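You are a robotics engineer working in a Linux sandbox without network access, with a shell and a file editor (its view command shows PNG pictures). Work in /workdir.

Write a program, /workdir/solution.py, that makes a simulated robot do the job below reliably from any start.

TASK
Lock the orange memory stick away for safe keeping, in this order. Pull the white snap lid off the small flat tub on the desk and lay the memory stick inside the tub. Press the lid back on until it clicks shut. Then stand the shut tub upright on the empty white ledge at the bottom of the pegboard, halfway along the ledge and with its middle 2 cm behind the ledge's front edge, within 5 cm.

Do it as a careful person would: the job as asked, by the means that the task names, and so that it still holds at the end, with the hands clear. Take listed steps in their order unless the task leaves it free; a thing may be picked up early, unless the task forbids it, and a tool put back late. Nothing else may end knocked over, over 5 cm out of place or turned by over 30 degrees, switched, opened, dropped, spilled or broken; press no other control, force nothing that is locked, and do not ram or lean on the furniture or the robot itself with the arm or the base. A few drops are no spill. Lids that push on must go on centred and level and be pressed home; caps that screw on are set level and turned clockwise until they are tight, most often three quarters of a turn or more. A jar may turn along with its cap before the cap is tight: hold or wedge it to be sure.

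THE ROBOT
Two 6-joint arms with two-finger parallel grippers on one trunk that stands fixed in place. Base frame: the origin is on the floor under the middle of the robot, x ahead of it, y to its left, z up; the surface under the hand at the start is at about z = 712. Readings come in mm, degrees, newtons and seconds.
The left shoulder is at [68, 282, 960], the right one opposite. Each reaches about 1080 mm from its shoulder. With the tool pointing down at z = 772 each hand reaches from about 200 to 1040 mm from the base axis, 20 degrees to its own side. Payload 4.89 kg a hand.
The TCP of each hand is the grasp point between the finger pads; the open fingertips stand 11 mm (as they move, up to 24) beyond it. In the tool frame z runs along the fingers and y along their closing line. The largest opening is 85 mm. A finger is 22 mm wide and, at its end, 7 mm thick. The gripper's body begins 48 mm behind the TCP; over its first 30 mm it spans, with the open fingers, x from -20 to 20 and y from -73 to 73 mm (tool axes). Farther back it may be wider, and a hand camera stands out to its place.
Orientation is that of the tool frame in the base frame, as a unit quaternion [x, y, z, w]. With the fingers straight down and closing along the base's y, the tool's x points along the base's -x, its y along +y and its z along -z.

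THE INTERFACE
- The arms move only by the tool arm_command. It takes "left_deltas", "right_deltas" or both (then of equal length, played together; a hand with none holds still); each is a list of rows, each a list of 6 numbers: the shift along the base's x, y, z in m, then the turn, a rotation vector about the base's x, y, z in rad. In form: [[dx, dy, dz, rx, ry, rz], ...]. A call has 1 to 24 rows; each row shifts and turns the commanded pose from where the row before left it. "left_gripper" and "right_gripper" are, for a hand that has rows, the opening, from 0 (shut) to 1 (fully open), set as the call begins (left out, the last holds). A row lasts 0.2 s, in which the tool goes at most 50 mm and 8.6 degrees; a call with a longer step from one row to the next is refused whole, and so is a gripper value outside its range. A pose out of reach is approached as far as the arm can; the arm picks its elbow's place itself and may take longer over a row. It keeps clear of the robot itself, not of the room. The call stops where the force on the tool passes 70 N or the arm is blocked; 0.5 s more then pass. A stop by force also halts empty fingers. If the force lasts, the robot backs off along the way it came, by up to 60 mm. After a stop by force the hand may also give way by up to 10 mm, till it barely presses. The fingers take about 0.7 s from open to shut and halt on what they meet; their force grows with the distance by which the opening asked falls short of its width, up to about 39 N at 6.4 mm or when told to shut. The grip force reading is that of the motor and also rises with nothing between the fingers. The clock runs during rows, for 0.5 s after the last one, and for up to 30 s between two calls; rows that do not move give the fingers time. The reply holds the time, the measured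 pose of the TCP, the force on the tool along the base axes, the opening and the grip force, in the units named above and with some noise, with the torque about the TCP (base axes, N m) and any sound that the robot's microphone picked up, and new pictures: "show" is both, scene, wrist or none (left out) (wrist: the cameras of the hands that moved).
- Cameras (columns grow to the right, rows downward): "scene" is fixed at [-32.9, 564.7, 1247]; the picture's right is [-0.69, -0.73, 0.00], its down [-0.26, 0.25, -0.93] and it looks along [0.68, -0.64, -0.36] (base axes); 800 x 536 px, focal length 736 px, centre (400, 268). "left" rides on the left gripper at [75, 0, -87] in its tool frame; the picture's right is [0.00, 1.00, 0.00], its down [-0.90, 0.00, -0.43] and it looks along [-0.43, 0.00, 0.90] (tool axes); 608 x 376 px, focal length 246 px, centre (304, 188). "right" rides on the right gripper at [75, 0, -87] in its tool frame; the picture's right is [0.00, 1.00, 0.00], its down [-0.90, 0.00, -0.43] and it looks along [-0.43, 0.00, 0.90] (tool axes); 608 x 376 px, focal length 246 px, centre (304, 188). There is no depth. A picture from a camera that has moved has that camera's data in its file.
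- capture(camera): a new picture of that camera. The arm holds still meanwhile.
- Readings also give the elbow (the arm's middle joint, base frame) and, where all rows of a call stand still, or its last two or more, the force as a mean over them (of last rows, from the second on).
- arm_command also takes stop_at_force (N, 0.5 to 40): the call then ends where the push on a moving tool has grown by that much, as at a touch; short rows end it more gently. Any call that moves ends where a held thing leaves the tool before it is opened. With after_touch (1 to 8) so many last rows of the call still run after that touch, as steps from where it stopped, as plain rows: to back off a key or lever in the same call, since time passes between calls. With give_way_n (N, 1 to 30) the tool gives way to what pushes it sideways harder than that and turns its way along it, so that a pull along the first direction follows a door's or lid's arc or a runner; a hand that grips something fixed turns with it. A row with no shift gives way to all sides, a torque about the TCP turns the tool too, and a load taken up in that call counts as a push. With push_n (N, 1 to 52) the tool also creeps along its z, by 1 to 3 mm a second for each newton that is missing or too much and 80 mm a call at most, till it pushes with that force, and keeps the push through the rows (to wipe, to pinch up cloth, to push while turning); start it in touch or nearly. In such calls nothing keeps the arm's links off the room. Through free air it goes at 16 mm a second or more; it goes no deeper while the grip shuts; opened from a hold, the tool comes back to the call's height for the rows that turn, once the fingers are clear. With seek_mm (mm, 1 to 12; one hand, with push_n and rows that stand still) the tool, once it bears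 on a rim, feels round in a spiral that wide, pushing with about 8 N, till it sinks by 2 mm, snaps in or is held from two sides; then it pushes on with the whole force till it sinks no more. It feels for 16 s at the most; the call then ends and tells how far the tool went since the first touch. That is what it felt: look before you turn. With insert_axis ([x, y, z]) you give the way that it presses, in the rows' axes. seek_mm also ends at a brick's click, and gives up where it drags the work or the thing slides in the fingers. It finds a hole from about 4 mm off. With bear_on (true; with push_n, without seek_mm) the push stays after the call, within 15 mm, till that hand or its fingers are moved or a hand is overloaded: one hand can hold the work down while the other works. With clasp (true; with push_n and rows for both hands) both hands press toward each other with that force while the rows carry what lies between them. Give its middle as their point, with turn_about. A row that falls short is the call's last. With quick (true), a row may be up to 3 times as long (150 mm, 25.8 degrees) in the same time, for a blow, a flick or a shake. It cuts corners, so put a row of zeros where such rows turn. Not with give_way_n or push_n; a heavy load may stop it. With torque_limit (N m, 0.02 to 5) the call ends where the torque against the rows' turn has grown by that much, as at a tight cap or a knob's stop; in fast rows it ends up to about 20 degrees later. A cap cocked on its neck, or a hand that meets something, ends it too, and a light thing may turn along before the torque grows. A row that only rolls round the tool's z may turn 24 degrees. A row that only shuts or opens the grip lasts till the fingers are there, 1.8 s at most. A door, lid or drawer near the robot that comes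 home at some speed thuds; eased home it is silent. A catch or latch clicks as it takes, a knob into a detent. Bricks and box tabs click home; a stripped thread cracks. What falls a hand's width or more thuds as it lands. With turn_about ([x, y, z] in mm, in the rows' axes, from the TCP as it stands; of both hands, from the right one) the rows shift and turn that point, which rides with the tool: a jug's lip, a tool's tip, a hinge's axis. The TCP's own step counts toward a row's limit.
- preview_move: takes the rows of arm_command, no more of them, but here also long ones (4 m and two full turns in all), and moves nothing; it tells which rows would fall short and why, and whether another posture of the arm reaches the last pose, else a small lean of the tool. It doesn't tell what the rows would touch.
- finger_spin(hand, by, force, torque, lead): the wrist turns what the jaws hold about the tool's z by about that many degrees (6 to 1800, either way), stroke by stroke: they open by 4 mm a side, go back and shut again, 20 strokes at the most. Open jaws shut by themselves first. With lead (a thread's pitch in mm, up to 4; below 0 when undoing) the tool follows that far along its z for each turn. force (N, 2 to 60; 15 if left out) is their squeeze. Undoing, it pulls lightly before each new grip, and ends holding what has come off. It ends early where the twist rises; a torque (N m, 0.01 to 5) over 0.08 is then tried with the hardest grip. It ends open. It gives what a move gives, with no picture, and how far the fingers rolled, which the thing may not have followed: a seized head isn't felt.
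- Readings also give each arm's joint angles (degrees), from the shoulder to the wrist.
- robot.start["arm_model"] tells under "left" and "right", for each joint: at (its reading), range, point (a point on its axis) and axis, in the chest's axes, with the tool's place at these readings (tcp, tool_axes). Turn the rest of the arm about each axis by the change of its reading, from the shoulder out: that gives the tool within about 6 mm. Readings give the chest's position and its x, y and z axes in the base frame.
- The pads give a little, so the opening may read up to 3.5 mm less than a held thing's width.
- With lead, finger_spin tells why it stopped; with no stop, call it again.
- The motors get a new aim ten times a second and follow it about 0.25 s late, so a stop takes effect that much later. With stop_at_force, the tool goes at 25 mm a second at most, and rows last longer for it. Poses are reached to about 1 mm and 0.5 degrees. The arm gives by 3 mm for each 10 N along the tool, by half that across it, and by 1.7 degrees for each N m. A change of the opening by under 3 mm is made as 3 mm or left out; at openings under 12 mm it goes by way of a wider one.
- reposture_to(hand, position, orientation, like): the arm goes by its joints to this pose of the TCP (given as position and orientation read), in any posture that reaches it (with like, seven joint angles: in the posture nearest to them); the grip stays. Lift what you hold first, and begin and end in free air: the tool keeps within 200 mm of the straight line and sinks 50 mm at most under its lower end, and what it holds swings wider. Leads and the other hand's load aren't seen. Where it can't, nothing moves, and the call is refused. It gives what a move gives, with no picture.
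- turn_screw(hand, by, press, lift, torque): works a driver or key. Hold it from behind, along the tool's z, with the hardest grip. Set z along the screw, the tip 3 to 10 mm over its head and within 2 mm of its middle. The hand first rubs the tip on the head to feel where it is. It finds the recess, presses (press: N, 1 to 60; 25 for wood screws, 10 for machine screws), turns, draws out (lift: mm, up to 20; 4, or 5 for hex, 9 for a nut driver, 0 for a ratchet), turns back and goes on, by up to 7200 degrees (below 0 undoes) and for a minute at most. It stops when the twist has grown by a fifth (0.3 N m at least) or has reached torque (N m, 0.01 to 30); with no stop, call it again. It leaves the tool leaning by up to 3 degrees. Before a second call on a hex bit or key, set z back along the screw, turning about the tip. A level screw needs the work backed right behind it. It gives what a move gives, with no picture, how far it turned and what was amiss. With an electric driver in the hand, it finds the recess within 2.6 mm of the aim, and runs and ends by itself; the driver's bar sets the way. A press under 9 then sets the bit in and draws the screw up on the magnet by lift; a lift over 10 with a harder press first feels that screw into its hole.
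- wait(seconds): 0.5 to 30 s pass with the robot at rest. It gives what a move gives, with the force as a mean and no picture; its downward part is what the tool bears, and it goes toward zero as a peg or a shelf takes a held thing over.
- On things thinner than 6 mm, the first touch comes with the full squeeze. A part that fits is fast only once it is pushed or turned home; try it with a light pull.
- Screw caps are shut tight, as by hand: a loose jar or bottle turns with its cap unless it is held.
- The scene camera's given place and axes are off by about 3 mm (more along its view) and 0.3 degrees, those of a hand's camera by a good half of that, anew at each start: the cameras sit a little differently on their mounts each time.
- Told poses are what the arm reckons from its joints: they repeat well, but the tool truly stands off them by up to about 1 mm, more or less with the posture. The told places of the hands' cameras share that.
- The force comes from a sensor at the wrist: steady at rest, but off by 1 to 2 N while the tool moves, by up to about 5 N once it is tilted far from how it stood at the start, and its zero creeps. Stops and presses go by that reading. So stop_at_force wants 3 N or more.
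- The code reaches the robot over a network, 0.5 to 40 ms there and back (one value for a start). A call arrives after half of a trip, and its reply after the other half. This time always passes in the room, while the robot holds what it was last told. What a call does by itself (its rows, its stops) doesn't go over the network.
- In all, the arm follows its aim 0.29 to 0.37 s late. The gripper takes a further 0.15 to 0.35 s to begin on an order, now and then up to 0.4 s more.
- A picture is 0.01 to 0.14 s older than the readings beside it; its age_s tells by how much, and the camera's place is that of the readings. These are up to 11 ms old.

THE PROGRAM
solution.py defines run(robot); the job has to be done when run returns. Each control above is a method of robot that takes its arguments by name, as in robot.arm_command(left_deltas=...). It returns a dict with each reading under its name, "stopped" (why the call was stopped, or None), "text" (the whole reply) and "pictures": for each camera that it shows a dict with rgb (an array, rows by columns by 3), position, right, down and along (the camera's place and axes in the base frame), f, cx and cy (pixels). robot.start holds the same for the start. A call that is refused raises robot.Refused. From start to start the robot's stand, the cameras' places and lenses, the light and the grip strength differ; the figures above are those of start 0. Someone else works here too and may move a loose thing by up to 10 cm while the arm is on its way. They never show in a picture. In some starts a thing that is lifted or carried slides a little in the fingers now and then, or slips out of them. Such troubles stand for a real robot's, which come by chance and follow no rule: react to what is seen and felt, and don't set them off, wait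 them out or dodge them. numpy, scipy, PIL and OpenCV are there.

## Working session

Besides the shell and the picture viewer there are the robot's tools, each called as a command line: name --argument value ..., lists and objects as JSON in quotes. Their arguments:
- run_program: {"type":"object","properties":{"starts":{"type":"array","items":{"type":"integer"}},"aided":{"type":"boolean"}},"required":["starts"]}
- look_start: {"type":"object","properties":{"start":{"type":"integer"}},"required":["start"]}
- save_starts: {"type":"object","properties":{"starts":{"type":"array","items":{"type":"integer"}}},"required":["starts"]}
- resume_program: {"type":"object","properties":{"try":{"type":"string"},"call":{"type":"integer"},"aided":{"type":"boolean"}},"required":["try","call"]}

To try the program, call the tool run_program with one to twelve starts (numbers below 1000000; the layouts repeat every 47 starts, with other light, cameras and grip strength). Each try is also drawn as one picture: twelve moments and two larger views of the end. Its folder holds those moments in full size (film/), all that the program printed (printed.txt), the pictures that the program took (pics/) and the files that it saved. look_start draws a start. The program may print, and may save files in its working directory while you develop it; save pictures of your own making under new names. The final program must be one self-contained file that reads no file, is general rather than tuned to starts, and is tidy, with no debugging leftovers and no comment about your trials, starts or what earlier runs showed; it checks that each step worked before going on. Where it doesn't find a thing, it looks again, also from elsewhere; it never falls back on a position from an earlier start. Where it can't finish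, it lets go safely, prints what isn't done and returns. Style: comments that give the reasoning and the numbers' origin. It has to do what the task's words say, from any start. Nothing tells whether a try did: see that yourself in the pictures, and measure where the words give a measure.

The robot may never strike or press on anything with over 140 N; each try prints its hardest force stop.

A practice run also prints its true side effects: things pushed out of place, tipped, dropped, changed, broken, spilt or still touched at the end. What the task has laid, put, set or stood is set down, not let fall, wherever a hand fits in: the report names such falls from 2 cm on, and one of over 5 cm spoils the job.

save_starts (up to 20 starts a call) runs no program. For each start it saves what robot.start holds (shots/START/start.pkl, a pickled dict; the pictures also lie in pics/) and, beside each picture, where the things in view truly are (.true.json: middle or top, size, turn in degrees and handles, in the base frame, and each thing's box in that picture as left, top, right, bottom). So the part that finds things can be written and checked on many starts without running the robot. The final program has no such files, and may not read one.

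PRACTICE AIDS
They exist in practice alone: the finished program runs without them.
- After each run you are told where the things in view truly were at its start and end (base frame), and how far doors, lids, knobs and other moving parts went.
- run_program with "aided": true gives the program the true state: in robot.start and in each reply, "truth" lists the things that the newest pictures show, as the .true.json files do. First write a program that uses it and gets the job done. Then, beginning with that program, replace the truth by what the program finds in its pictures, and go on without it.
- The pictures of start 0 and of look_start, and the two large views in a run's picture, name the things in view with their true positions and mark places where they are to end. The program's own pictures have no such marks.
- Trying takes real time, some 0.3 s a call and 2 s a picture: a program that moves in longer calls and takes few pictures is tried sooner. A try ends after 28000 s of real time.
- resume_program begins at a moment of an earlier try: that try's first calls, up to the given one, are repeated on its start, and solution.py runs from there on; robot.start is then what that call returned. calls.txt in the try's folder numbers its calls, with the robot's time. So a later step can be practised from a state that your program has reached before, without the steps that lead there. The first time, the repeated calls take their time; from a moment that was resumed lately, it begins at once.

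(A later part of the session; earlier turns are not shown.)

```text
shut2      t119.7 l [550.4  -8.6 807.3] w 84.8 tub [548, -9, 724] -90/0 stick [549, 3, 725] -115/90 lid [548, -9, 743] -89/0
shut2      t121.1 l [547.7  -9.9 806.8] w 84.8 tub [548, -9, 724] -90/0 stick [549, 3, 725] -115/90 lid [548, -9, 743] -89/0
carrypre   t122.8 l [548.4   9.9 781. ] w 84.8 tub [548, -9, 724] -90/0 stick [549, 3, 725] -115/90 lid [548, -9, 743] -89/0
carrygrip  t127.5 l [547.8  -8.5 741.6] w 62.0 tub [547, -9, 724] -90/0 stick [549, 3, 725] -113/90 lid [547, -9, 743] -89/0
carryup    t129.0 l [548.2  -8.8 782.3] w 62.0 tub [548, -10, 764] -90/0 stick [549, 2, 765] 123/90 lid [548, -10, 784] -89/0
carryhi    t133.9 l [780.3  52.5 990.2] w 62.0 tub [782, 52, 973] -90/7 stick [783, 63, 974] 1/94 lid [780, 52, 992] -89/7
ledge touch [897.5  53.2 957. ] [ 1.  -0.3  1.3]
ledgetouch t137.4 l [897.5  53.2 957. ] w 62.0 tub [899, 53, 939] -90/7 stick [900, 64, 940] -1/93 lid [897, 53, 958] -89/7
s          t137.4 l [897.5  53.2 957. ] w 62.0 tub [899, 53, 939] -90/7 stick [900, 64, 940] -1/93 lid [897, 53, 958] -89/7
released   t138.8 l [898.   52.7 957. ] w 70.3 tub [898, 52, 933] -92/10 stick [900, 63, 934] 178/85 lid [902, 52, 952] -91/10
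prepush    t144.1 l [835.8  51.9 958.1] w 0.0 tub [898, 52, 933] -92/10 stick [900, 63, 934] 178/85 lid [902, 52, 952] -91/10
pushed [875.8  53.4 956.9] [ 0.2 -0.2 -0.5]
pushed     t146.4 l [875.8  53.4 956.9] w 0.0 tub [923, 53, 928] -90/0 stick [927, 64, 929] -148/90 lid [923, 53, 948] -89/0
top [910.38863207  53.4        956.47671031]
final      t154.6 l [ 807.6   31.1 1038.9] w 0.0 tub [923, 53, 928] -90/0 stick [927, 64, 929] -120/90 lid [923, 53, 948] -89/0

start 8: the program ran to its end; ended at 149 s after 129 calls; force stops 0; side effects: none; picture: runs/012_start8/film.png
truly, at the start (base frame, mm): flat clear tub middle [550.0, 50.0, 724.0], turned -90.0 degrees; memory stick middle [480.0, -129.0, 716.0], turned 0.0 degrees; big pegboard ledge top [924.0, 103.0, 916.0], turned -90.0 degrees; paint brush middle [914.0, -204.0, 1265.0], turned 18.0 degrees; paint brush middle [912.0, -159.0, 1282.0], turned -132.0 degrees; paint brush middle [926.0, -164.0, 1270.0], turned -123.0 degrees; jute pouch middle [935.0, -198.0, 1258.0], turned -90.0 degrees; coloured pencil middle [910.0, -201.0, 1020.0], turned -133.0 degrees; coloured pencil middle [910.0, -163.0, 1020.0], turned -167.0 degrees; coloured pencil middle [923.0, -214.0, 1017.0], turned 143.0 degrees; coloured pencil middle [924.0, -156.0, 1016.0], turned -135.0 degrees; spotted washi tape middle [420.0, 250.0, 719.0], turned -90.0 degrees; paint brush middle [952.0, -207.0, 1290.0], turned 25.0 degrees
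truly, at the end (base frame, mm): flat clear tub middle [923.0, 104.0, 928.0], turned -91.0 degrees; memory stick middle [941.0, 110.0, 929.0], turned -115.0 degrees; big pegboard ledge top [924.0, 103.0, 916.0], turned -90.0 degrees; flat tub lid middle [923.0, 104.0, 948.0], turned -91.0 degrees; sticker pack middle [966.0, 163.0, 1148.0], turned -90.0 degrees; postcard middle [965.0, 9.0, 1222.0], turned -90.0 degrees; coloured pencil middle [924.0, -156.0, 1016.0], turned -135.0 degrees; coloured pencil middle [910.0, -163.0, 1020.0], turned -167.0 degrees; coloured pencil middle [910.0, -201.0, 1020.0], turned -133.0 degrees; coloured pencil middle [954.0, -183.0, 1022.0], turned -10.0 degrees; jute pouch middle [935.0, -192.0, 1022.0], turned -90.0 degrees; felt pen middle [912.0, 375.0, 1010.0], turned 56.0 degrees; coloured pencil middle [923.0, -214.0, 1017.0], turned 143.0 degrees; coloured pencil middle [952.0, -203.0, 1022.0], turned 95.0 degrees; felt pen middle [927.0, 375.0, 1014.0], turned 152.0 degrees; drawing compass middle [947.0, 20.0, 1344.0], turned -90.0 degrees
 [666, 90, 718] -90/0
lid        t88.0 l [665.8  90.3 807. ] w 84.8 tub [547, 39, 724] -90/0 stick [562, 45, 725] -109/90 lid [666, 90, 718] -90/0
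lidpre     t91.6 l [666.2  90.5 732.8] w 84.8 tub [547, 39, 724] -90/0 stick [562, 45, 725] -109/90 lid [666, 90, 718] -90/0
lidgrip    t93.8 l [666.2  90.5 732.9] w 62.0 tub [547, 39, 724] -90/0 stick [562, 45, 725] -109/90 lid [666, 90, 719] -90/0
lidup      t95.5 l [665.8  90.4 796.5] w 62.0 tub [547, 39, 724] -90/0 stick [562, 45, 725] -109/90 lid [666, 90, 782] -90/0
tubview    t98.3 l [547.1 -70.8 797.2] w 62.0 tub [547, 39, 724] -90/0 stick [562, 45, 725] -109/90 lid [547, -71, 783] -91/0
tubview    t100.0 l [546.7  -1.2 797. ] w 62.0 tub [547, 39, 724] -90/0 stick [562, 45, 725] -109/90 lid [547, -1, 783] -90/1
above      t101.5 l [547.5  38.3 772.3] w 62.0 tub [547, 39, 724] -90/0 stick [562, 45, 725] -109/90 lid [548, 39, 758] -90/1
   heard 111.1 snap
  press 7 [-0.2  0.1 45.4] [-1.5  0.8 23.6]
shut2      t115.8 l [546.9  38.9 806.2] w 84.8 tub [546, 39, 724] -90/0 stick [560, 46, 725] -108/90 lid [546, 39, 743] -90/0
carrypre   t117.5 l [547.4  57.8 782.3] w 84.8 tub [546, 39, 724] -90/0 stick [560, 46, 725] -108/90 lid [546, 39, 743] -90/0
carrygrip  t121.9 l [546.9  38.9 741. ] w 61.6 tub [547, 39, 724] -90/0 stick [561, 46, 725] -90/90 lid [547, 39, 743] -90/0
carryup    t123.4 l [546.8  38.9 782. ] w 61.6 tub [547, 39, 765] -90/0 stick [561, 46, 766] 160/90 lid [547, 39, 784] -90/0
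carryhi    t128.1 l [780.3 102.8 990.5] w 61.6 tub [783, 103, 974] -90/8 stick [797, 110, 977] 0/89 lid [780, 103, 993] -90/8
ledge touch [898.  102.9 956.5] [ 0.3 -0.8  0.4]
ledgetouch t131.5 l [898.  102.9 956.5] w 61.6 tub [900, 103, 940] -90/7 stick [914, 110, 942] 0/89 lid [898, 103, 959] -90/7
s          t131.5 l [898.  102.9 956.5] w 61.6 tub [900, 103, 940] -90/7 stick [914, 110, 942] 0/89 lid [898, 103, 959] -90/7
released   t132.8 l [898.  102.9 956.5] w 70.4 tub [896, 103, 934] -93/10 stick [910, 110, 932] 177/91 lid [899, 103, 952] -93/10
prepush    t138.7 l [836.2 103.1 957.5] w 0.0 tub [896, 103, 934] -93/10 stick [910, 110, 932] 177/91 lid [899, 103, 952] -93/10
pushed [876.2 102.9 958.2] [ 0.3 -0.1 -0.2]
pushed     t141.0 l [876.2 102.9 958.2] w 0.0 tub [924, 104, 928] -91/0 stick [941, 110, 929] -113/90 lid [924, 104, 948] -91/0
top [910.21981885 102.94267889 955.08828464]
final      t149.1 l [ 808.4   80.6 1040.1] w 0.0 tub [923, 104, 928] -91/0 stick [941, 110, 929] -115/90 lid [923, 104, 948] -91/0

start 16: the program ran to its end; ended at 145 s after 127 calls; force stops 0; side effects: none; picture: runs/012_start16/film.png
truly, at the start (base frame, mm): flat clear tub middle [550.0, 0.0, 724.0], turned -90.0 degrees; memory stick middle [480.0, -179.0, 716.0], turned 0.0 degrees; big pegboard ledge top [924.0, 53.0, 916.0], turned -90.0 degrees; sticker pack middle [966.0, 113.0, 1148.0], turned -90.0 degrees; jute pouch middle [935.0, 357.0, 1022.0], turned -90.0 degrees; jute pouch middle [935.0, -248.0, 1258.0], turned -90.0 degrees; coloured pencil middle [910.0, -213.0, 1020.0], turned -167.0 degrees; coloured pencil middle [910.0, -234.0, 1020.0], turned -141.0 degrees; coloured pencil middle [910.0, -251.0, 1020.0], turned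 -133.0 degrees; coloured pencil middle [910.0, -271.0, 1020.0], turned -146.0 degrees; coloured pencil middle [917.0, -221.0, 1019.0], turned 117.0 degrees; flat tub lid middle [550.0, 0.0, 743.0], turned -90.0 degrees; coloured pencil middle [916.0, -278.0, 1019.0], turned -155.0 degrees; postcard middle [965.0, -41.0, 1222.0], turned -90.0 degrees; coloured pencil middle [924.0, -206.0, 1016.0], turned -135.0 degrees; coloured pencil middle [923.0, -264.0, 1017.0], turned 143.0 degrees
truly, at the end (base frame, mm): flat clear tub middle [924.0, 54.0, 928.0], turned -90.0 degrees; big pegboard ledge top [924.0, 53.0, 916.0], turned -90.0 degrees; flat tub lid middle [924.0, 54.0, 948.0], turned -90.0 degrees; sticker pack middle [966.0, 113.0, 1148.0], turned -90.0 degrees; postcard middle [965.0, -41.0, 1222.0], turned -90.0 degrees; coloured pencil middle [924.0, -206.0, 1016.0], turned -135.0 degrees; coloured pencil middle [910.0, -213.0, 1020.0], turned -167.0 degrees; coloured pencil middle [917.0, -221.0, 1019.0], turned 117.0 degrees; coloured pencil middle [910.0, -234.0, 1020.0], turned -141.0 degrees; coloured pencil middle [910.0, -251.0, 1020.0], turned -133.0 degrees; coloured pencil middle [954.0, -233.0, 1022.0], turned -10.0 degrees; jute pouch middle [935.0, -242.0, 1022.0], turned -90.0 degrees; coloured pencil middle [923.0, -264.0, 1017.0], turned 143.0 degrees; coloured pencil middle [952.0, -253.0, 1022.0], turned 95.0 degrees; coloured pencil middle [910.0, -271.0, 1020.0], turned -146.0 degrees; coloured pencil middle [916.0, -278.0, 1019.0], turned -155.0 degrees
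5, 40, 718] -90/0
lid        t88.3 l [664.5  38.9 807.2] w 85.1 tub [553, -10, 724] -90/0 stick [552, -10, 720] -19/90 lid [665, 40, 718] -90/0
lidpre     t92.0 l [665.1  39.8 732.8] w 85.1 tub [553, -10, 724] -90/0 stick [552, -10, 720] -19/90 lid [665, 40, 718] -90/0
lidgrip    t94.0 l [665.   39.6 732.1] w 62.1 tub [553, -10, 724] -90/0 stick [552, -10, 720] -19/90 lid [665, 40, 719] -90/0
lidup      t95.6 l [664.9  39.8 797.4] w 62.1 tub [553, -10, 724] -90/0 stick [552, -10, 720] -19/90 lid [665, 41, 784] -90/0
tubview    t98.3 l [ 552.9 -119.6  797.3] w 62.1 tub [553, -10, 724] -90/0 stick [552, -10, 720] -19/90 lid [553, -119, 783] -90/0
tubview    t99.9 l [552.9 -50.  797.2] w 62.1 tub [553, -10, 724] -90/0 stick [552, -10, 720] -19/90 lid [553, -49, 783] -90/0
above      t101.3 l [553.  -10.2 772. ] w 62.1 tub [553, -10, 724] -90/0 stick [552, -10, 720] -19/90 lid [553, -9, 754] -90/0
   heard 108.5 snap
  press 5 [ 0.1  0.4 48.8] [-3.1  1.9 20.9]
shut2      t112.9 l [553.   -9.8 807.5] w 85.1 tub [552, -10, 724] -90/0 stick [552, -10, 720] -18/90 lid [552, -10, 743] -90/0
carrypre   t114.6 l [553.2   8.8 781.8] w 85.1 tub [552, -10, 724] -90/0 stick [552, -10, 720] -18/90 lid [552, -10, 743] -90/0
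carrygrip  t119.0 l [553.4 -10.1 740.8] w 61.6 tub [553, -10, 724] -90/0 stick [554, -11, 720] -18/90 lid [553, -10, 743] -90/0
carryup    t120.5 l [552.7 -10.4 781.9] w 61.6 tub [553, -10, 765] -90/0 stick [553, -11, 762] -18/90 lid [553, -10, 784] -90/0
carryhi    t124.9 l [779.8  52.2 990.1] w 61.6 tub [782, 53, 973] -90/7 stick [783, 52, 970] -18/92 lid [780, 52, 992] -90/7
ledge touch [898.   53.3 955.9] [-1.  -0.8  0.5]
ledgetouch t128.3 l [898.   53.3 955.9] w 61.6 tub [900, 53, 939] -90/7 stick [901, 53, 936] -18/92 lid [898, 53, 958] -90/7
s          t128.3 l [898.   53.3 955.9] w 61.6 tub [900, 53, 939] -90/7 stick [901, 53, 936] -18/92 lid [898, 53, 958] -90/7
released   t129.6 l [898.   53.2 956. ] w 70.4 tub [899, 54, 933] -91/10 stick [899, 53, 930] -19/87 lid [902, 54, 952] -91/10
prepush    t134.6 l [836.4  52.5 957.2] w 0.0 tub [899, 54, 933] -91/10 stick [899, 53, 930] -19/87 lid [902, 54, 952] -91/10
pushed [876.   53.4 958.2] [ 0.1 -0.3  1. ]
pushed     t136.9 l [876.   53.4 958.2] w 0.0 tub [923, 54, 928] -90/0 stick [924, 54, 925] -18/90 lid [923, 54, 948] -90/0
top [909.48891504  52.77245456 955.54028121]
final      t145.1 l [ 807.8   30.4 1040.8] w 0.0 tub [924, 54, 928] -90/0 stick [924, 54, 925] -18/90 lid [924, 54, 948] -90/0

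start 17: the program ran to its end; ended at 220 s after 198 calls; force stops 0; side effects: none; picture: runs/012_start17/film.png
truly, at the start (base frame, mm): flat clear tub middle [550.0, 50.0, 724.0], turned -90.0 degrees; memory stick middle [480.0, -129.0, 716.0], turned 0.0 degrees; big pegboard ledge top [924.0, 103.0, 916.0], turned -90.0 degrees; felt pen middle [912.0, 375.0, 1010.0], turned 56.0 degrees; jute pouch middle [935.0, 396.0, 1266.0], turned -90.0 degrees; felt pen middle [912.0, 405.0, 1014.0], turned 50.0 degrees; felt pen middle [912.0, 420.0, 1014.0], turned -99.0 degrees; felt pen middle [913.0, 436.0, 1010.0], turned -100.0 degrees; felt pen middle [927.0, 375.0, 1014.0], turned 152.0 degrees; felt pen middle [929.0, 386.0, 1007.0], turned -165.0 degrees; coloured pencil middle [910.0, -163.0, 1020.0], turned -167.0 degrees; coloured pencil middle [910.0, -184.0, 1020.0], turned -141.0 degrees; coloured pencil middle [910.0, -201.0, 1020.0], turned -133.0 degrees; coloured pencil middle [910.0, -221.0, 1020.0], turned -146.0 degrees; coloured pencil middle [917.0, -171.0, 1019.0], turned 117.0 degrees; jute pouch middle [935.0, 407.0, 1022.0], turned -90.0 degrees
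truly, at the end (base frame, mm): flat clear tub middle [919.0, 103.0, 928.0], turned -90.0 degrees; memory stick middle [618.0, 52.0, 716.0], turned 1.0 degrees; big pegboard ledge top [924.0, 103.0, 916.0], turned -90.0 degrees; sticker pack middle [966.0, 163.0, 1148.0], turned -90.0 degrees; postcard middle [965.0, 9.0, 1222.0], turned -90.0 degrees; coloured pencil middle [924.0, -156.0, 1016.0], turned -135.0 degrees; coloured pencil middle [910.0, -163.0, 1020.0], turned -167.0 degrees; coloured pencil middle [917.0, -171.0, 1019.0], turned 117.0 degrees; coloured pencil middle [910.0, -184.0, 1020.0], turned -141.0 degrees; coloured pencil middle [910.0, -201.0, 1020.0], turned -133.0 degrees; coloured pencil middle [954.0, -183.0, 1022.0], turned -10.0 degrees; jute pouch middle [935.0, -192.0, 1022.0], turned -90.0 degrees; felt pen middle [912.0, 375.0, 1010.0], turned 56.0 degrees; felt pen middle [927.0, 375.0, 1014.0], turned 152.0 degrees; coloured pencil middle [923.0, -214.0, 1017.0], turned 143.0 degrees; coloured pencil middle [952.0, -203.0, 1022.0], turned 95.0 degrees
truly, parts that move: lower sixth clear drawer slides from 0 (shut) to 45 (open) mm: -0 at the start, -0 to -0 on the way, -0 at the end
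   t99.4 l [548.8  -0.6 796.9] w 0.0 tub [549, 40, 724] -90/0 stick [618, 52, 716] 1/90 lid [683, 90, 718] -90/0
above      t100.9 l [549.2  40.2 772.3] w 0.0 tub [549, 40, 724] -90/0 stick [618, 52, 716] 1/90 lid [683, 90, 718] -90/0
  press 19 [ 0.1  0.3 24.4] [-1.9  3.7 32. ]
tubview    t126.9 l [549.2 -69.8 797.3] w 0.0 tub [549, 40, 724] -90/0 stick [618, 52, 716] 1/90 lid [683, 90, 718] -90/0
tubview    t128.6 l [548.3   0.3 797.6] w 0.0 tub [549, 40, 724] -90/0 stick [618, 52, 716] 1/90 lid [683, 90, 718] -90/0
above      t130.0 l [549.3  39.9 771.3] w 0.0 tub [549, 40, 724] -90/0 stick [618, 52, 716] 1/90 lid [683, 90, 718] -90/0
  press 19 [-0.4  0.4 24.3] [-6.9  6.3 31.2]
tubview    t155.8 l [549.3 -70.3 796.8] w 0.0 tub [549, 40, 724] -90/0 stick [618, 52, 716] 1/90 lid [683, 90, 718] -90/0
tubview    t157.5 l [548.5  -0.2 797. ] w 0.0 tub [549, 40, 724] -90/0 stick [618, 52, 716] 1/90 lid [683, 90, 718] -90/0
above      t158.9 l [549.5  40.4 772.1] w 0.0 tub [549, 40, 724] -90/0 stick [618, 52, 716] 1/90 lid [683, 90, 718] -90/0
  press 19 [ 0.1  0.6 24.4] [-1.   5.3 31.1]
shut2      t187.8 l [549.   39.3 806.6] w 85.0 tub [549, 40, 724] -90/0 stick [618, 52, 716] 1/90 lid [683, 90, 718] -90/0
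carrypre   t189.5 l [548.9  58.7 781.8] w 85.0 tub [549, 40, 724] -90/0 stick [618, 52, 716] 1/90 lid [683, 90, 718] -90/0
carrygrip  t194.0 l [548.9  40.  741. ] w 60.1 tub [549, 40, 724] -90/0 stick [618, 52, 716] 1/90 lid [683, 90, 718] -90/0
carryup    t195.4 l [549.3  40.  782.1] w 59.7 tub [548, 40, 749] -90/2 stick [618, 52, 716] 1/90 lid [683, 90, 718] -90/0
carryhi    t199.9 l [779.7 103.5 989.5] w 59.7 tub [783, 103, 956] -90/8 stick [618, 52, 716] 1/90 lid [683, 90, 718] -90/0
ledge touch [897.7 103.2 972.4] [-2.  -0.1  0.8]
ledgetouch t202.9 l [897.7 103.2 972.4] w 60.1 tub [901, 104, 939] -90/7 stick [618, 52, 716] 1/90
s          t202.9 l [897.7 103.2 972.4] w 60.1 tub [901, 104, 939] -90/7 stick [618, 52, 716] 1/90
released   t204.2 l [897.3 102.5 971.5] w 70.6 tub [903, 104, 933] -88/9 stick [618, 52, 716] 1/90
prepush    t209.9 l [836.4 103.3 957.6] w 0.0 tub [903, 104, 933] -88/9 stick [618, 52, 716] 1/90 lid [683, 90, 718] -90/0
pushed [875.7 102.9 957.4] [ 1.1  0.6 -0.9]
pushed     t212.2 l [875.7 102.9 957.4] w 0.0 tub [919, 103, 928] -90/0 stick [618, 52, 716] 1/90 lid [683, 90, 718] -90/0
top [910.31991679 102.74536749 945.88829357]
final      t220.3 l [ 808.1   81.8 1039.9] w 0.0 tub [919, 103, 928] -90/0 stick [618, 52, 716] 1/90

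start 19: the program ran to its end; ended at 152 s after 131 calls; force stops 0; side effects: memory stick was dropped, not set down; picture: runs/012_start19/film.png
truly, at the start (base frame, mm): flat clear tub middle [550.0, 0.0, 724.0], turned -90.0 degrees; memory stick middle [480.0, -179.0, 716.0], turned 0.0 degrees; big pegboard ledge top [924.0, 53.0, 916.0], turned -90.0 degrees; coloured pencil middle [910.0, -234.0, 1020.0], turned -141.0 degrees; coloured pencil middle [910.0, -251.0, 1020.0], turned -133.0 degrees; coloured pencil middle [910.0, -271.0, 1020.0], turned -146.0 degrees; coloured pencil middle [910.0, -213.0, 1020.0], turned -167.0 degrees; jute pouch middle [935.0, -248.0, 1258.0], turned -90.0 degrees; coloured pencil middle [916.0, -278.0, 1019.0], turned -155.0 degrees; coloured pencil middle [917.0, -221.0, 1019.0], turned 117.0 degrees; coloured pencil middle [923.0, -264.0, 1017.0], turned 143.0 degrees; coloured pencil middle [924.0, -206.0, 1016.0], turned -135.0 degrees; jute pouch middle [935.0, -242.0, 1022.0], turned -90.0 degrees; coloured pencil middle [952.0, -253.0, 1022.0], turned 95.0 degrees; coloured pencil middle [954.0, -233.0, 1022.0], turned -10.0 degrees; postcard middle [965.0, -41.0, 1222.0], turned -90.0 degrees
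truly, at the end (base frame, mm): flat clear tub middle [923.0, 54.0, 928.0], turned -88.0 degrees; memory stick middle [926.0, 44.0, 925.0], turned 36.0 degrees; big pegboard ledge top [924.0, 53.0, 916.0], turned -90.0 degrees; flat tub lid middle [923.0, 54.0, 948.0], turned -88.0 degrees; sticker pack middle [966.0, 113.0, 1148.0], turned -90.0 degrees; postcard middle [965.0, -41.0, 1222.0], turned -90.0 degrees; coloured pencil middle [924.0, -206.0, 1016.0], turned -135.0 degrees; coloured pencil middle [910.0, -213.0, 1020.0], turned -167.0 degrees; coloured pencil middle [917.0, -221.0, 1019.0], turned 117.0 degrees; coloured pencil middle [910.0, -234.0, 1020.0], turned -141.0 degrees; coloured pencil middle [910.0, -251.0, 1020.0], turned -133.0 degrees; coloured pencil middle [954.0, -233.0, 1022.0], turned -10.0 degrees; jute pouch middle [935.0, -242.0, 1022.0], turned -90.0 degrees; coloured pencil middle [923.0, -264.0, 1017.0], turned 143.0 degrees; coloured pencil middle [952.0, -253.0, 1022.0], turned 95.0 degrees; coloured pencil middle [910.0, -271.0, 1020.0], turned -146.0 degrees
1, 720] 31/90 lid [665, 41, 718] -90/0
lidpre     t94.2 l [665.6  41.1 733.5] w 84.8 tub [572, -11, 724] -93/0 stick [572, -21, 720] 31/90 lid [665, 41, 718] -90/0
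lidgrip    t96.4 l [665.5  41.1 733.6] w 61.9 tub [572, -11, 724] -93/0 stick [572, -21, 720] 31/90 lid [666, 41, 719] -90/0
lidup      t98.1 l [665.   40.5 796.5] w 61.9 tub [572, -11, 724] -93/0 stick [572, -21, 720] 31/90 lid [665, 40, 782] -90/0
tubview    t100.8 l [ 565.8 -121.   796.6] w 61.9 tub [572, -11, 724] -93/0 stick [572, -21, 720] 31/90 lid [566, -121, 782] -94/0
tubview    t102.5 l [570.7 -50.8 797.2] w 61.9 tub [572, -11, 724] -93/0 stick [572, -21, 720] 31/90 lid [571, -51, 782] -93/1
above      t104.0 l [572.2 -10.9 771.8] w 61.9 tub [572, -11, 724] -93/0 stick [572, -21, 720] 31/90 lid [572, -11, 757] -93/0
   heard 113.9 snap
  press 7 [-0.2  0.1 46.1] [-4.3  0.2 22. ]
shut2      t118.5 l [571.9 -11.5 807.6] w 84.8 tub [571, -9, 724] -93/0 stick [571, -19, 720] 31/90 lid [571, -9, 743] -94/0
shut2      t119.8 l [571.4  -8.4 806.6] w 84.8 tub [571, -9, 724] -93/0 stick [571, -19, 720] 31/90 lid [571, -9, 743] -94/0
carrypre   t121.5 l [571.9   9.8 782.1] w 84.8 tub [571, -9, 724] -93/0 stick [571, -19, 720] 31/90 lid [571, -9, 743] -94/0
carrygrip  t126.0 l [571.1  -8.6 741.2] w 61.9 tub [571, -9, 724] -93/0 stick [571, -19, 720] 31/90 lid [571, -9, 743] -94/0
carryup    t127.5 l [570.7  -9.1 781.6] w 61.9 tub [571, -10, 765] -93/0 stick [571, -20, 761] 31/90 lid [571, -10, 784] -94/0
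carryhi    t132.1 l [780.2  52.8 989.9] w 61.9 tub [782, 52, 973] -90/7 stick [783, 42, 970] 34/86 lid [780, 52, 992] -91/7
ledge touch [897.4  53.3 955.9] [-1.  -0.4  1.4]
ledgetouch t135.5 l [897.4  53.3 955.9] w 61.9 tub [899, 53, 939] -90/7 stick [901, 43, 936] 34/86 lid [897, 53, 958] -91/7
s          t135.5 l [897.4  53.3 955.9] w 61.9 tub [899, 53, 939] -90/7 stick [901, 43, 936] 34/86 lid [897, 53, 958] -91/7
released   t136.8 l [898.2  53.3 955.8] w 70.3 tub [899, 53, 933] -89/10 stick [899, 43, 929] 35/95 lid [902, 53, 952] -90/10
prepush    t142.1 l [837.   53.2 957.7] w 0.0 tub [899, 54, 933] -89/10 stick [899, 43, 929] 35/95 lid [902, 54, 952] -90/10
pushed [875.3  53.  957. ] [ 0.  -0.2 -1.8]
pushed     t144.4 l [875.3  53.  957. ] w 0.0 tub [923, 54, 928] -88/0 stick [926, 44, 925] 36/90 lid [923, 54, 948] -88/0
top [910.35170426  53.07251606 955.46317188]
final      t152.5 l [ 807.5   30.8 1040.5] w 0.0 tub [923, 54, 928] -88/0 stick [926, 44, 925] 36/90 lid [923, 54, 948] -88/0

start 22: the program ran to its end; ended at 153 s after 130 calls; force stops 0; side effects: none; picture: runs/012_start22/film.png
truly, at the start (base frame, mm): flat clear tub middle [550.0, 0.0, 724.0], turned -90.0 degrees; memory stick middle [480.0, -179.0, 716.0], turned 0.0 degrees; big pegboard ledge top [924.0, 53.0, 916.0], turned -90.0 degrees; coloured pencil middle [910.0, -234.0, 1020.0], turned -141.0 degrees; coloured pencil middle [910.0, -213.0, 1020.0], turned -167.0 degrees; jute pouch middle [935.0, -248.0, 1258.0], turned -90.0 degrees; coloured pencil middle [920.0, -247.0, 1020.0], turned -8.0 degrees; coloured pencil middle [917.0, -221.0, 1019.0], turned 117.0 degrees; coloured pencil middle [923.0, -264.0, 1017.0], turned 143.0 degrees;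 coloured pencil middle [924.0, -206.0, 1016.0], turned -135.0 degrees; felt pen middle [912.0, -432.0, 1017.0], turned -52.0 degrees; jute pouch middle [935.0, -242.0, 1022.0], turned -90.0 degrees; coloured pencil middle [952.0, -253.0, 1022.0], turned 95.0 degrees; spotted washi tape middle [420.0, 200.0, 719.0], turned -90.0 degrees; coloured pencil middle [954.0, -233.0, 1022.0], turned -10.0 degrees; felt pen middle [928.0, -425.0, 1011.0], turned -117.0 degrees
truly, at the end (base frame, mm): flat clear tub middle [923.0, 53.0, 928.0], turned -90.0 degrees; memory stick middle [935.0, 70.0, 925.0], turned 161.0 degrees; big pegboard ledge top [924.0, 53.0, 916.0], turned -90.0 degrees; flat tub lid middle [923.0, 53.0, 948.0], turned -90.0 degrees; sticker pack middle [966.0, 113.0, 1148.0], turned -90.0 degrees; postcard middle [965.0, -41.0, 1222.0], turned -90.0 degrees; coloured pencil middle [924.0, -206.0, 1016.0], turned -135.0 degrees; coloured pencil middle [910.0, -213.0, 1020.0], turned -167.0 degrees; coloured pencil middle [917.0, -221.0, 1019.0], turned 117.0 degrees; coloured pencil middle [910.0, -234.0, 1020.0], turned -141.0 degrees; coloured pencil middle [920.0, -247.0, 1020.0], turned -8.0 degrees; coloured pencil middle [954.0, -233.0, 1022.0], turned -10.0 degrees; jute pouch middle [935.0, -242.0, 1022.0], turned -90.0 degrees; felt pen middle [912.0, 325.0, 1010.0], turned 56.0 degrees; coloured pencil middle [923.0, -264.0, 1017.0], turned 143.0 degrees; coloured pencil middle [952.0, -253.0, 1022.0], turned 95.0 degrees
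14, 720] 162/90 lid [665, 40, 718] -90/0
lidpre     t94.8 l [665.1  40.  732.4] w 85.2 tub [545, -3, 724] -90/0 stick [555, 14, 720] 162/90 lid [665, 40, 718] -90/0
lidgrip    t97.0 l [665.1  40.  732.5] w 62.0 tub [545, -3, 724] -90/0 stick [555, 14, 720] 162/90 lid [666, 40, 719] -90/0
lidup      t98.7 l [665.3  40.2 797. ] w 62.0 tub [545, -3, 724] -90/0 stick [555, 14, 720] 162/90 lid [666, 40, 783] -90/0
tubview    t101.4 l [ 545.1 -113.1  796.7] w 62.0 tub [545, -3, 724] -90/0 stick [555, 14, 720] 162/90 lid [545, -113, 783] -90/0
tubview    t103.1 l [544.6 -42.6 797.3] w 62.0 tub [545, -3, 724] -90/0 stick [555, 14, 720] 162/90 lid [545, -43, 783] -90/0
above      t104.6 l [545.7  -3.2 772.5] w 62.0 tub [545, -3, 724] -90/0 stick [555, 14, 720] 162/90 lid [546, -3, 758] -90/0
   heard 113.5 snap
  press 6 [ 0.1 -0.2 45.2] [-0.3 -0.6 17.4]
shut2      t118.0 l [545.1  -3.  806.7] w 84.8 tub [543, -3, 724] -90/0 stick [553, 14, 720] 161/90 lid [543, -3, 743] -90/0
shut2      t119.4 l [543.   -2.4 806.8] w 84.8 tub [543, -3, 724] -90/0 stick [553, 14, 720] 161/90 lid [543, -3, 743] -90/0
carrypre   t121.1 l [542.8  15.5 781.8] w 84.8 tub [543, -3, 724] -90/0 stick [553, 14, 720] 161/90 lid [543, -3, 743] -90/0
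carrygrip  t125.8 l [543.2  -2.8 741.5] w 61.5 tub [543, -3, 724] -90/0 stick [553, 14, 720] 161/90 lid [543, -3, 743] -90/0
carryup    t127.3 l [542.7  -2.8 781.9] w 61.5 tub [543, -3, 764] -90/0 stick [552, 14, 761] 161/90 lid [543, -3, 784] -90/0
carryhi    t132.1 l [779.2  53.  990.7] w 61.5 tub [781, 53, 974] -90/7 stick [791, 70, 971] 161/92 lid [779, 53, 993] -90/7
ledge touch [897.7  53.1 956.4] [ 0.3  0.8 -0.7]
ledgetouch t135.6 l [897.7  53.1 956.4] w 61.5 tub [900, 53, 939] -90/7 stick [910, 70, 937] 161/92 lid [898, 53, 958] -90/7
s          t135.6 l [897.7  53.1 956.4] w 61.5 tub [900, 53, 939] -90/7 stick [910, 70, 937] 161/92 lid [898, 53, 958] -90/7
released   t136.9 l [897.7  53.1 956.4] w 70.5 tub [899, 52, 933] -91/10 stick [908, 69, 928] 159/87 lid [902, 52, 952] -91/10
prepush    t142.9 l [836.4  53.  957.8] w 0.0 tub [899, 52, 933] -91/10 stick [908, 69, 928] 159/87 lid [902, 52, 952] -91/10
pushed [875.5  53.7 957.3] [-0.6  0.3 -1.2]
pushed     t145.2 l [875.5  53.7 957.3] w 0.0 tub [923, 53, 928] -90/0 stick [935, 70, 925] 161/90 lid [923, 53, 948] -90/0
top [910.95728206  53.42156626 954.4652085 ]
final      t153.4 l [ 808.5   30.8 1039.7] w 0.0 tub [923, 53, 928] -90/0 stick [935, 70, 925] 161/90 lid [923, 53, 948] -90/0

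start 28: the program ran to its end; ended at 145 s after 130 calls; force stops 0; side effects: tub flat tipped; picture: runs/012_start28/film.png
truly, at the start (base frame, mm): flat clear tub middle [550.0, 50.0, 724.0], turned -90.0 degrees; memory stick middle [480.0, -129.0, 716.0], turned 0.0 degrees; big pegboard ledge top [924.0, 103.0, 916.0], turned -90.0 degrees; coloured pencil middle [910.0, -184.0, 1020.0], turned -141.0 degrees; coloured pencil middle [910.0, -163.0, 1020.0], turned -167.0 degrees; coloured pencil middle [910.0, -201.0, 1020.0], turned -133.0 degrees; coloured pencil middle [910.0, -221.0, 1020.0], turned -146.0 degrees; coloured pencil middle [917.0, -171.0, 1019.0], turned 117.0 degrees; coloured pencil middle [916.0, -228.0, 1019.0], turned -155.0 degrees; coloured pencil middle [924.0, -156.0, 1016.0], turned -135.0 degrees; coloured pencil middle [923.0, -214.0, 1017.0], turned 143.0 degrees; jute pouch middle [935.0, -192.0, 1022.0], turned -90.0 degrees; jute pouch middle [935.0, -198.0, 1258.0], turned -90.0 degrees; coloured pencil middle [952.0, -203.0, 1022.0], turned 95.0 degrees; coloured pencil middle [954.0, -183.0, 1022.0], turned -10.0 degrees; felt pen middle [912.0, -397.0, 1017.0], turned 122.0 degrees
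truly, at the end (base frame, mm): flat clear tub middle [743.0, -20.0, 743.0], turned -91.0 degrees; big pegboard ledge top [924.0, 103.0, 916.0], turned -90.0 degrees; sticker pack middle [966.0, 163.0, 1148.0], turned -90.0 degrees; postcard middle [965.0, 9.0, 1222.0], turned -90.0 degrees; coloured pencil middle [924.0, -156.0, 1016.0], turned -135.0 degrees; jute pouch middle [935.0, -192.0, 1022.0], turned -90.0 degrees; coloured pencil middle [923.0, -214.0, 1017.0], turned 143.0 degrees; coloured pencil middle [952.0, -203.0, 1022.0], turned 95.0 degrees; coloured pencil middle [910.0, -221.0, 1020.0], turned -146.0 degrees; flat tub lid middle [724.0, -20.0, 743.0], turned -91.0 degrees; coloured pencil middle [916.0, -228.0, 1019.0], turned -155.0 degrees; drawing compass middle [947.0, 20.0, 1344.0], turned -90.0 degrees
8  90.1 732.8] w 85.2 tub [551, 42, 724] -90/0 stick [556, 29, 720] -146/90 lid [666, 90, 718] -90/0
lidgrip    t92.1 l [665.8  90.  732.9] w 62.0 tub [551, 42, 724] -90/0 stick [556, 29, 720] -146/90 lid [667, 90, 719] -90/0
lidup      t93.7 l [666.4  89.8 796.4] w 62.0 tub [551, 42, 724] -90/0 stick [556, 29, 720] -146/90 lid [667, 90, 782] -90/0
tubview    t96.3 l [550.8 -67.6 797.4] w 62.0 tub [551, 42, 724] -90/0 stick [556, 29, 720] -146/90 lid [552, -68, 783] -90/1
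tubview    t97.9 l [551.4   1.8 797. ] w 62.0 tub [551, 42, 724] -90/0 stick [556, 29, 720] -146/90 lid [552, 2, 783] -90/1
above      t99.3 l [551.2  42.  772.3] w 62.0 tub [551, 42, 724] -90/0 stick [556, 29, 720] -146/90 lid [552, 42, 758] -90/0
   heard 108.4 snap
  press 7 [ 0.3 -0.3 45.7] [-0.5  1.4 23.5]
shut2      t112.6 l [550.4  41.9 806.7] w 84.8 tub [550, 43, 724] -90/0 stick [555, 30, 720] -146/90 lid [550, 43, 743] -90/0
carrypre   t114.2 l [551.7  61.4 781.4] w 84.8 tub [550, 43, 724] -90/0 stick [555, 30, 720] -146/90 lid [550, 43, 743] -90/0
carrygrip  t118.6 l [550.7  41.6 741.5] w 61.6 tub [551, 43, 724] -90/0 stick [556, 30, 720] -146/90 lid [551, 43, 743] -90/0
carryup    t120.0 l [550.9  42.1 781.8] w 62.0 tub [552, 35, 748] -90/27 stick [558, 52, 735] -154/113 lid [552, 43, 765] -90/27
carryhi    t124.4 l [780.4 103.3 990.3] w 62.0 tub [785, 96, 956] -93/28 stick [793, 113, 944] -155/116 lid [783, 105, 973] -93/28
   STOP 126.5 left stopped in row 7 (left hand): the held thing left the tool; the commanded pose is now the measured one
ledge touch [ 875.4  101.9 1013.6] [-2.3 -1.9  3.8]
ledgetouch t127.3 l [ 875.4  101.9 1013.6] w 0.0 tub [862, 96, 952] -80/75 stick [860, 116, 932] 179/93 lid [880, 99, 957] -80/75
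s          t127.3 l [ 875.4  101.9 1013.6] w 0.0 tub [862, 96, 952] -80/75 stick [860, 116, 932] 179/93 lid [880, 99, 957] -80/75
   heard 129.3 thud, thud
released   t129.3 l [ 874.8  102.9 1011.4] w 70.4 tub [743, -20, 743] -91/88 stick [740, -35, 725] 171/90 lid [724, -20, 743] -91/88
prepush    t134.6 l [837.2 103.3 957.3] w 0.0 tub [743, -20, 743] -91/88 stick [740, -35, 725] 171/90 lid [724, -20, 743] -91/88
pushed [875.6 102.5 957.7] [-0.2 -0.3 -0.5]
pushed     t136.7 l [875.6 102.5 957.7] w 0.0 tub [743, -20, 743] -91/88 stick [740, -35, 725] 171/90 lid [724, -20, 743] -91/88
top [909.72013991 102.86043653 945.85205504]
final      t144.7 l [ 807.8   81.2 1039.4] w 0.0 tub [743, -20, 743] -91/88 stick [740, -35, 725] 171/90 lid [724, -20, 743] -91/88

start 41: the program ran to its end; ended at 147 s after 129 calls; force stops 0; side effects: tub flat was dropped, not set down; picture: runs/012_start41/film.png
truly, at the start (base frame, mm): flat clear tub middle [550.0, 50.0, 724.0], turned -90.0 degrees; memory stick middle [480.0, -129.0, 716.0], turned 0.0 degrees; big pegboard ledge top [924.0, 103.0, 916.0], turned -90.0 degrees; jute pouch middle [935.0, -198.0, 1258.0], turned -90.0 degrees; coloured pencil middle [910.0, -221.0, 1020.0], turned -146.0 degrees; coloured pencil middle [910.0, -201.0, 1020.0], turned -133.0 degrees; coloured pencil middle [910.0, -184.0, 1020.0], turned -141.0 degrees; coloured pencil middle [910.0, -163.0, 1020.0], turned -167.0 degrees; coloured pencil middle [916.0, -228.0, 1019.0], turned -155.0 degrees; coloured pencil middle [917.0, -171.0, 1019.0], turned 117.0 degrees; coloured pencil middle [920.0, -197.0, 1020.0], turned -8.0 degrees; coloured pencil middle [923.0, -214.0, 1017.0], turned 143.0 degrees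; coloured pencil middle [924.0, -156.0, 1016.0], turned -135.0 degrees
truly, at the end (base frame, mm): flat clear tub middle [741.0, 20.0, 724.0], turned -57.0 degrees; big pegboard ledge top [924.0, 103.0, 916.0], turned -90.0 degrees; sticker pack middle [966.0, 163.0, 1148.0], turned -90.0 degrees; postcard middle [965.0, 9.0, 1222.0], turned -90.0 degrees; coloured pencil middle [924.0, -156.0, 1016.0], turned -135.0 degrees; coloured pencil middle [910.0, -163.0, 1020.0], turned -167.0 degrees; coloured pencil middle [917.0, -171.0, 1019.0], turned 117.0 degrees; coloured pencil middle [910.0, -184.0, 1020.0], turned -141.0 degrees; coloured pencil middle [920.0, -197.0, 1020.0], turned -8.0 degrees; coloured pencil middle [910.0, -201.0, 1020.0], turned -133.0 degrees; coloured pencil middle [954.0, -183.0, 1022.0], turned -10.0 degrees; jute pouch middle [935.0, -192.0, 1022.0], turned -90.0 degrees; flat tub lid middle [741.0, 20.0, 743.0], turned -57.0 degrees; coloured pencil middle [923.0, -214.0, 1017.0], turned 143.0 degrees; coloured pencil middle [910.0, -221.0, 1020.0], turned -146.0 degrees; coloured pencil middle [916.0, -228.0, 1019.0], turned -155.0 degrees
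 89, 718] -90/0
lidpre     t91.6 l [665.4  88.9 733.1] w 85.2 tub [551, 40, 724] -90/0 stick [543, 57, 725] 117/90 lid [666, 89, 718] -90/0
lidgrip    t93.9 l [665.5  88.9 733.3] w 62.0 tub [551, 40, 724] -90/0 stick [543, 57, 725] 117/90 lid [666, 89, 719] -90/0
lidup      t95.5 l [666.6  89.4 796.2] w 62.0 tub [551, 40, 724] -90/0 stick [543, 57, 725] 117/90 lid [666, 90, 781] -90/0
tubview    t98.2 l [550.8 -70.1 797.3] w 62.0 tub [551, 40, 724] -90/0 stick [543, 57, 725] 117/90 lid [551, -70, 782] -89/1
tubview    t99.8 l [550.4  -0.1 797. ] w 62.0 tub [551, 40, 724] -90/0 stick [543, 57, 725] 117/90 lid [551, 0, 782] -89/0
above      t101.3 l [551.2  39.8 771.9] w 62.0 tub [551, 40, 724] -90/0 stick [543, 57, 725] 117/90 lid [551, 40, 757] -89/1
   heard 109.5 snap
  press 6 [ 0.   0.1 46.2] [-2.6  0.4 18.2]
shut2      t113.9 l [550.9  39.5 806.7] w 84.8 tub [550, 41, 724] -90/0 stick [542, 58, 725] 113/90 lid [550, 41, 743] -90/0
carrypre   t115.5 l [551.2  59.6 781.9] w 84.8 tub [550, 41, 724] -90/0 stick [542, 58, 725] 113/90 lid [550, 41, 743] -90/0
carrygrip  t120.1 l [551.   40.  740.9] w 61.6 tub [551, 41, 724] -90/0 stick [543, 58, 725] 158/90 lid [551, 41, 743] -90/0
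carryup    t121.5 l [550.8  39.9 782.1] w 61.6 tub [551, 41, 765] -90/0 stick [543, 58, 766] -14/90 lid [551, 41, 785] -90/0
carryhi    t126.0 l [779.4 103.  990.1] w 62.0 tub [783, 96, 956] -94/33 stick [776, 115, 944] 101/57 lid [781, 106, 972] -94/33
   STOP 128.1 left stopped in row 7 (left hand): the held thing left the tool; the commanded pose is now the measured one
ledge touch [ 877.7  102.1 1013.8] [-0.1 -1.2  4.3]
ledgetouch t128.9 l [ 877.7  102.1 1013.8] w 0.0 tub [864, 95, 952] -74/75 stick [865, 115, 929] 18/85 lid [881, 101, 957] -74/75
s          t128.9 l [ 877.7  102.1 1013.8] w 0.0 tub [864, 95, 952] -74/75 stick [865, 115, 929] 18/85 lid [881, 101, 957] -74/75
   heard 130.9 thud
released   t130.9 l [ 877.8  102.2 1013.8] w 70.5 tub [741, 20, 724] -57/0 stick [743, -2, 725] 140/90 lid [741, 20, 743] -57/0
prepush    t136.2 l [836.8 102.6 956.5] w 0.0 tub [741, 20, 724] -57/0 stick [743, -2, 725] 140/90 lid [741, 20, 743] -57/0
pushed [876.3 103.  958.2] [-0.4 -1.1  0.4]
pushed     t138.4 l [876.3 103.  958.2] w 0.0 tub [741, 20, 724] -57/0 stick [743, -2, 725] 140/90 lid [741, 20, 743] -57/0
top [910.05756016 104.05070395 944.42896143]
final      t146.7 l [ 807.1   79.9 1039.4] w 0.0 tub [741, 20, 724] -57/0 stick [743, -2, 725] 140/90 lid [741, 20, 743] -57/0
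```

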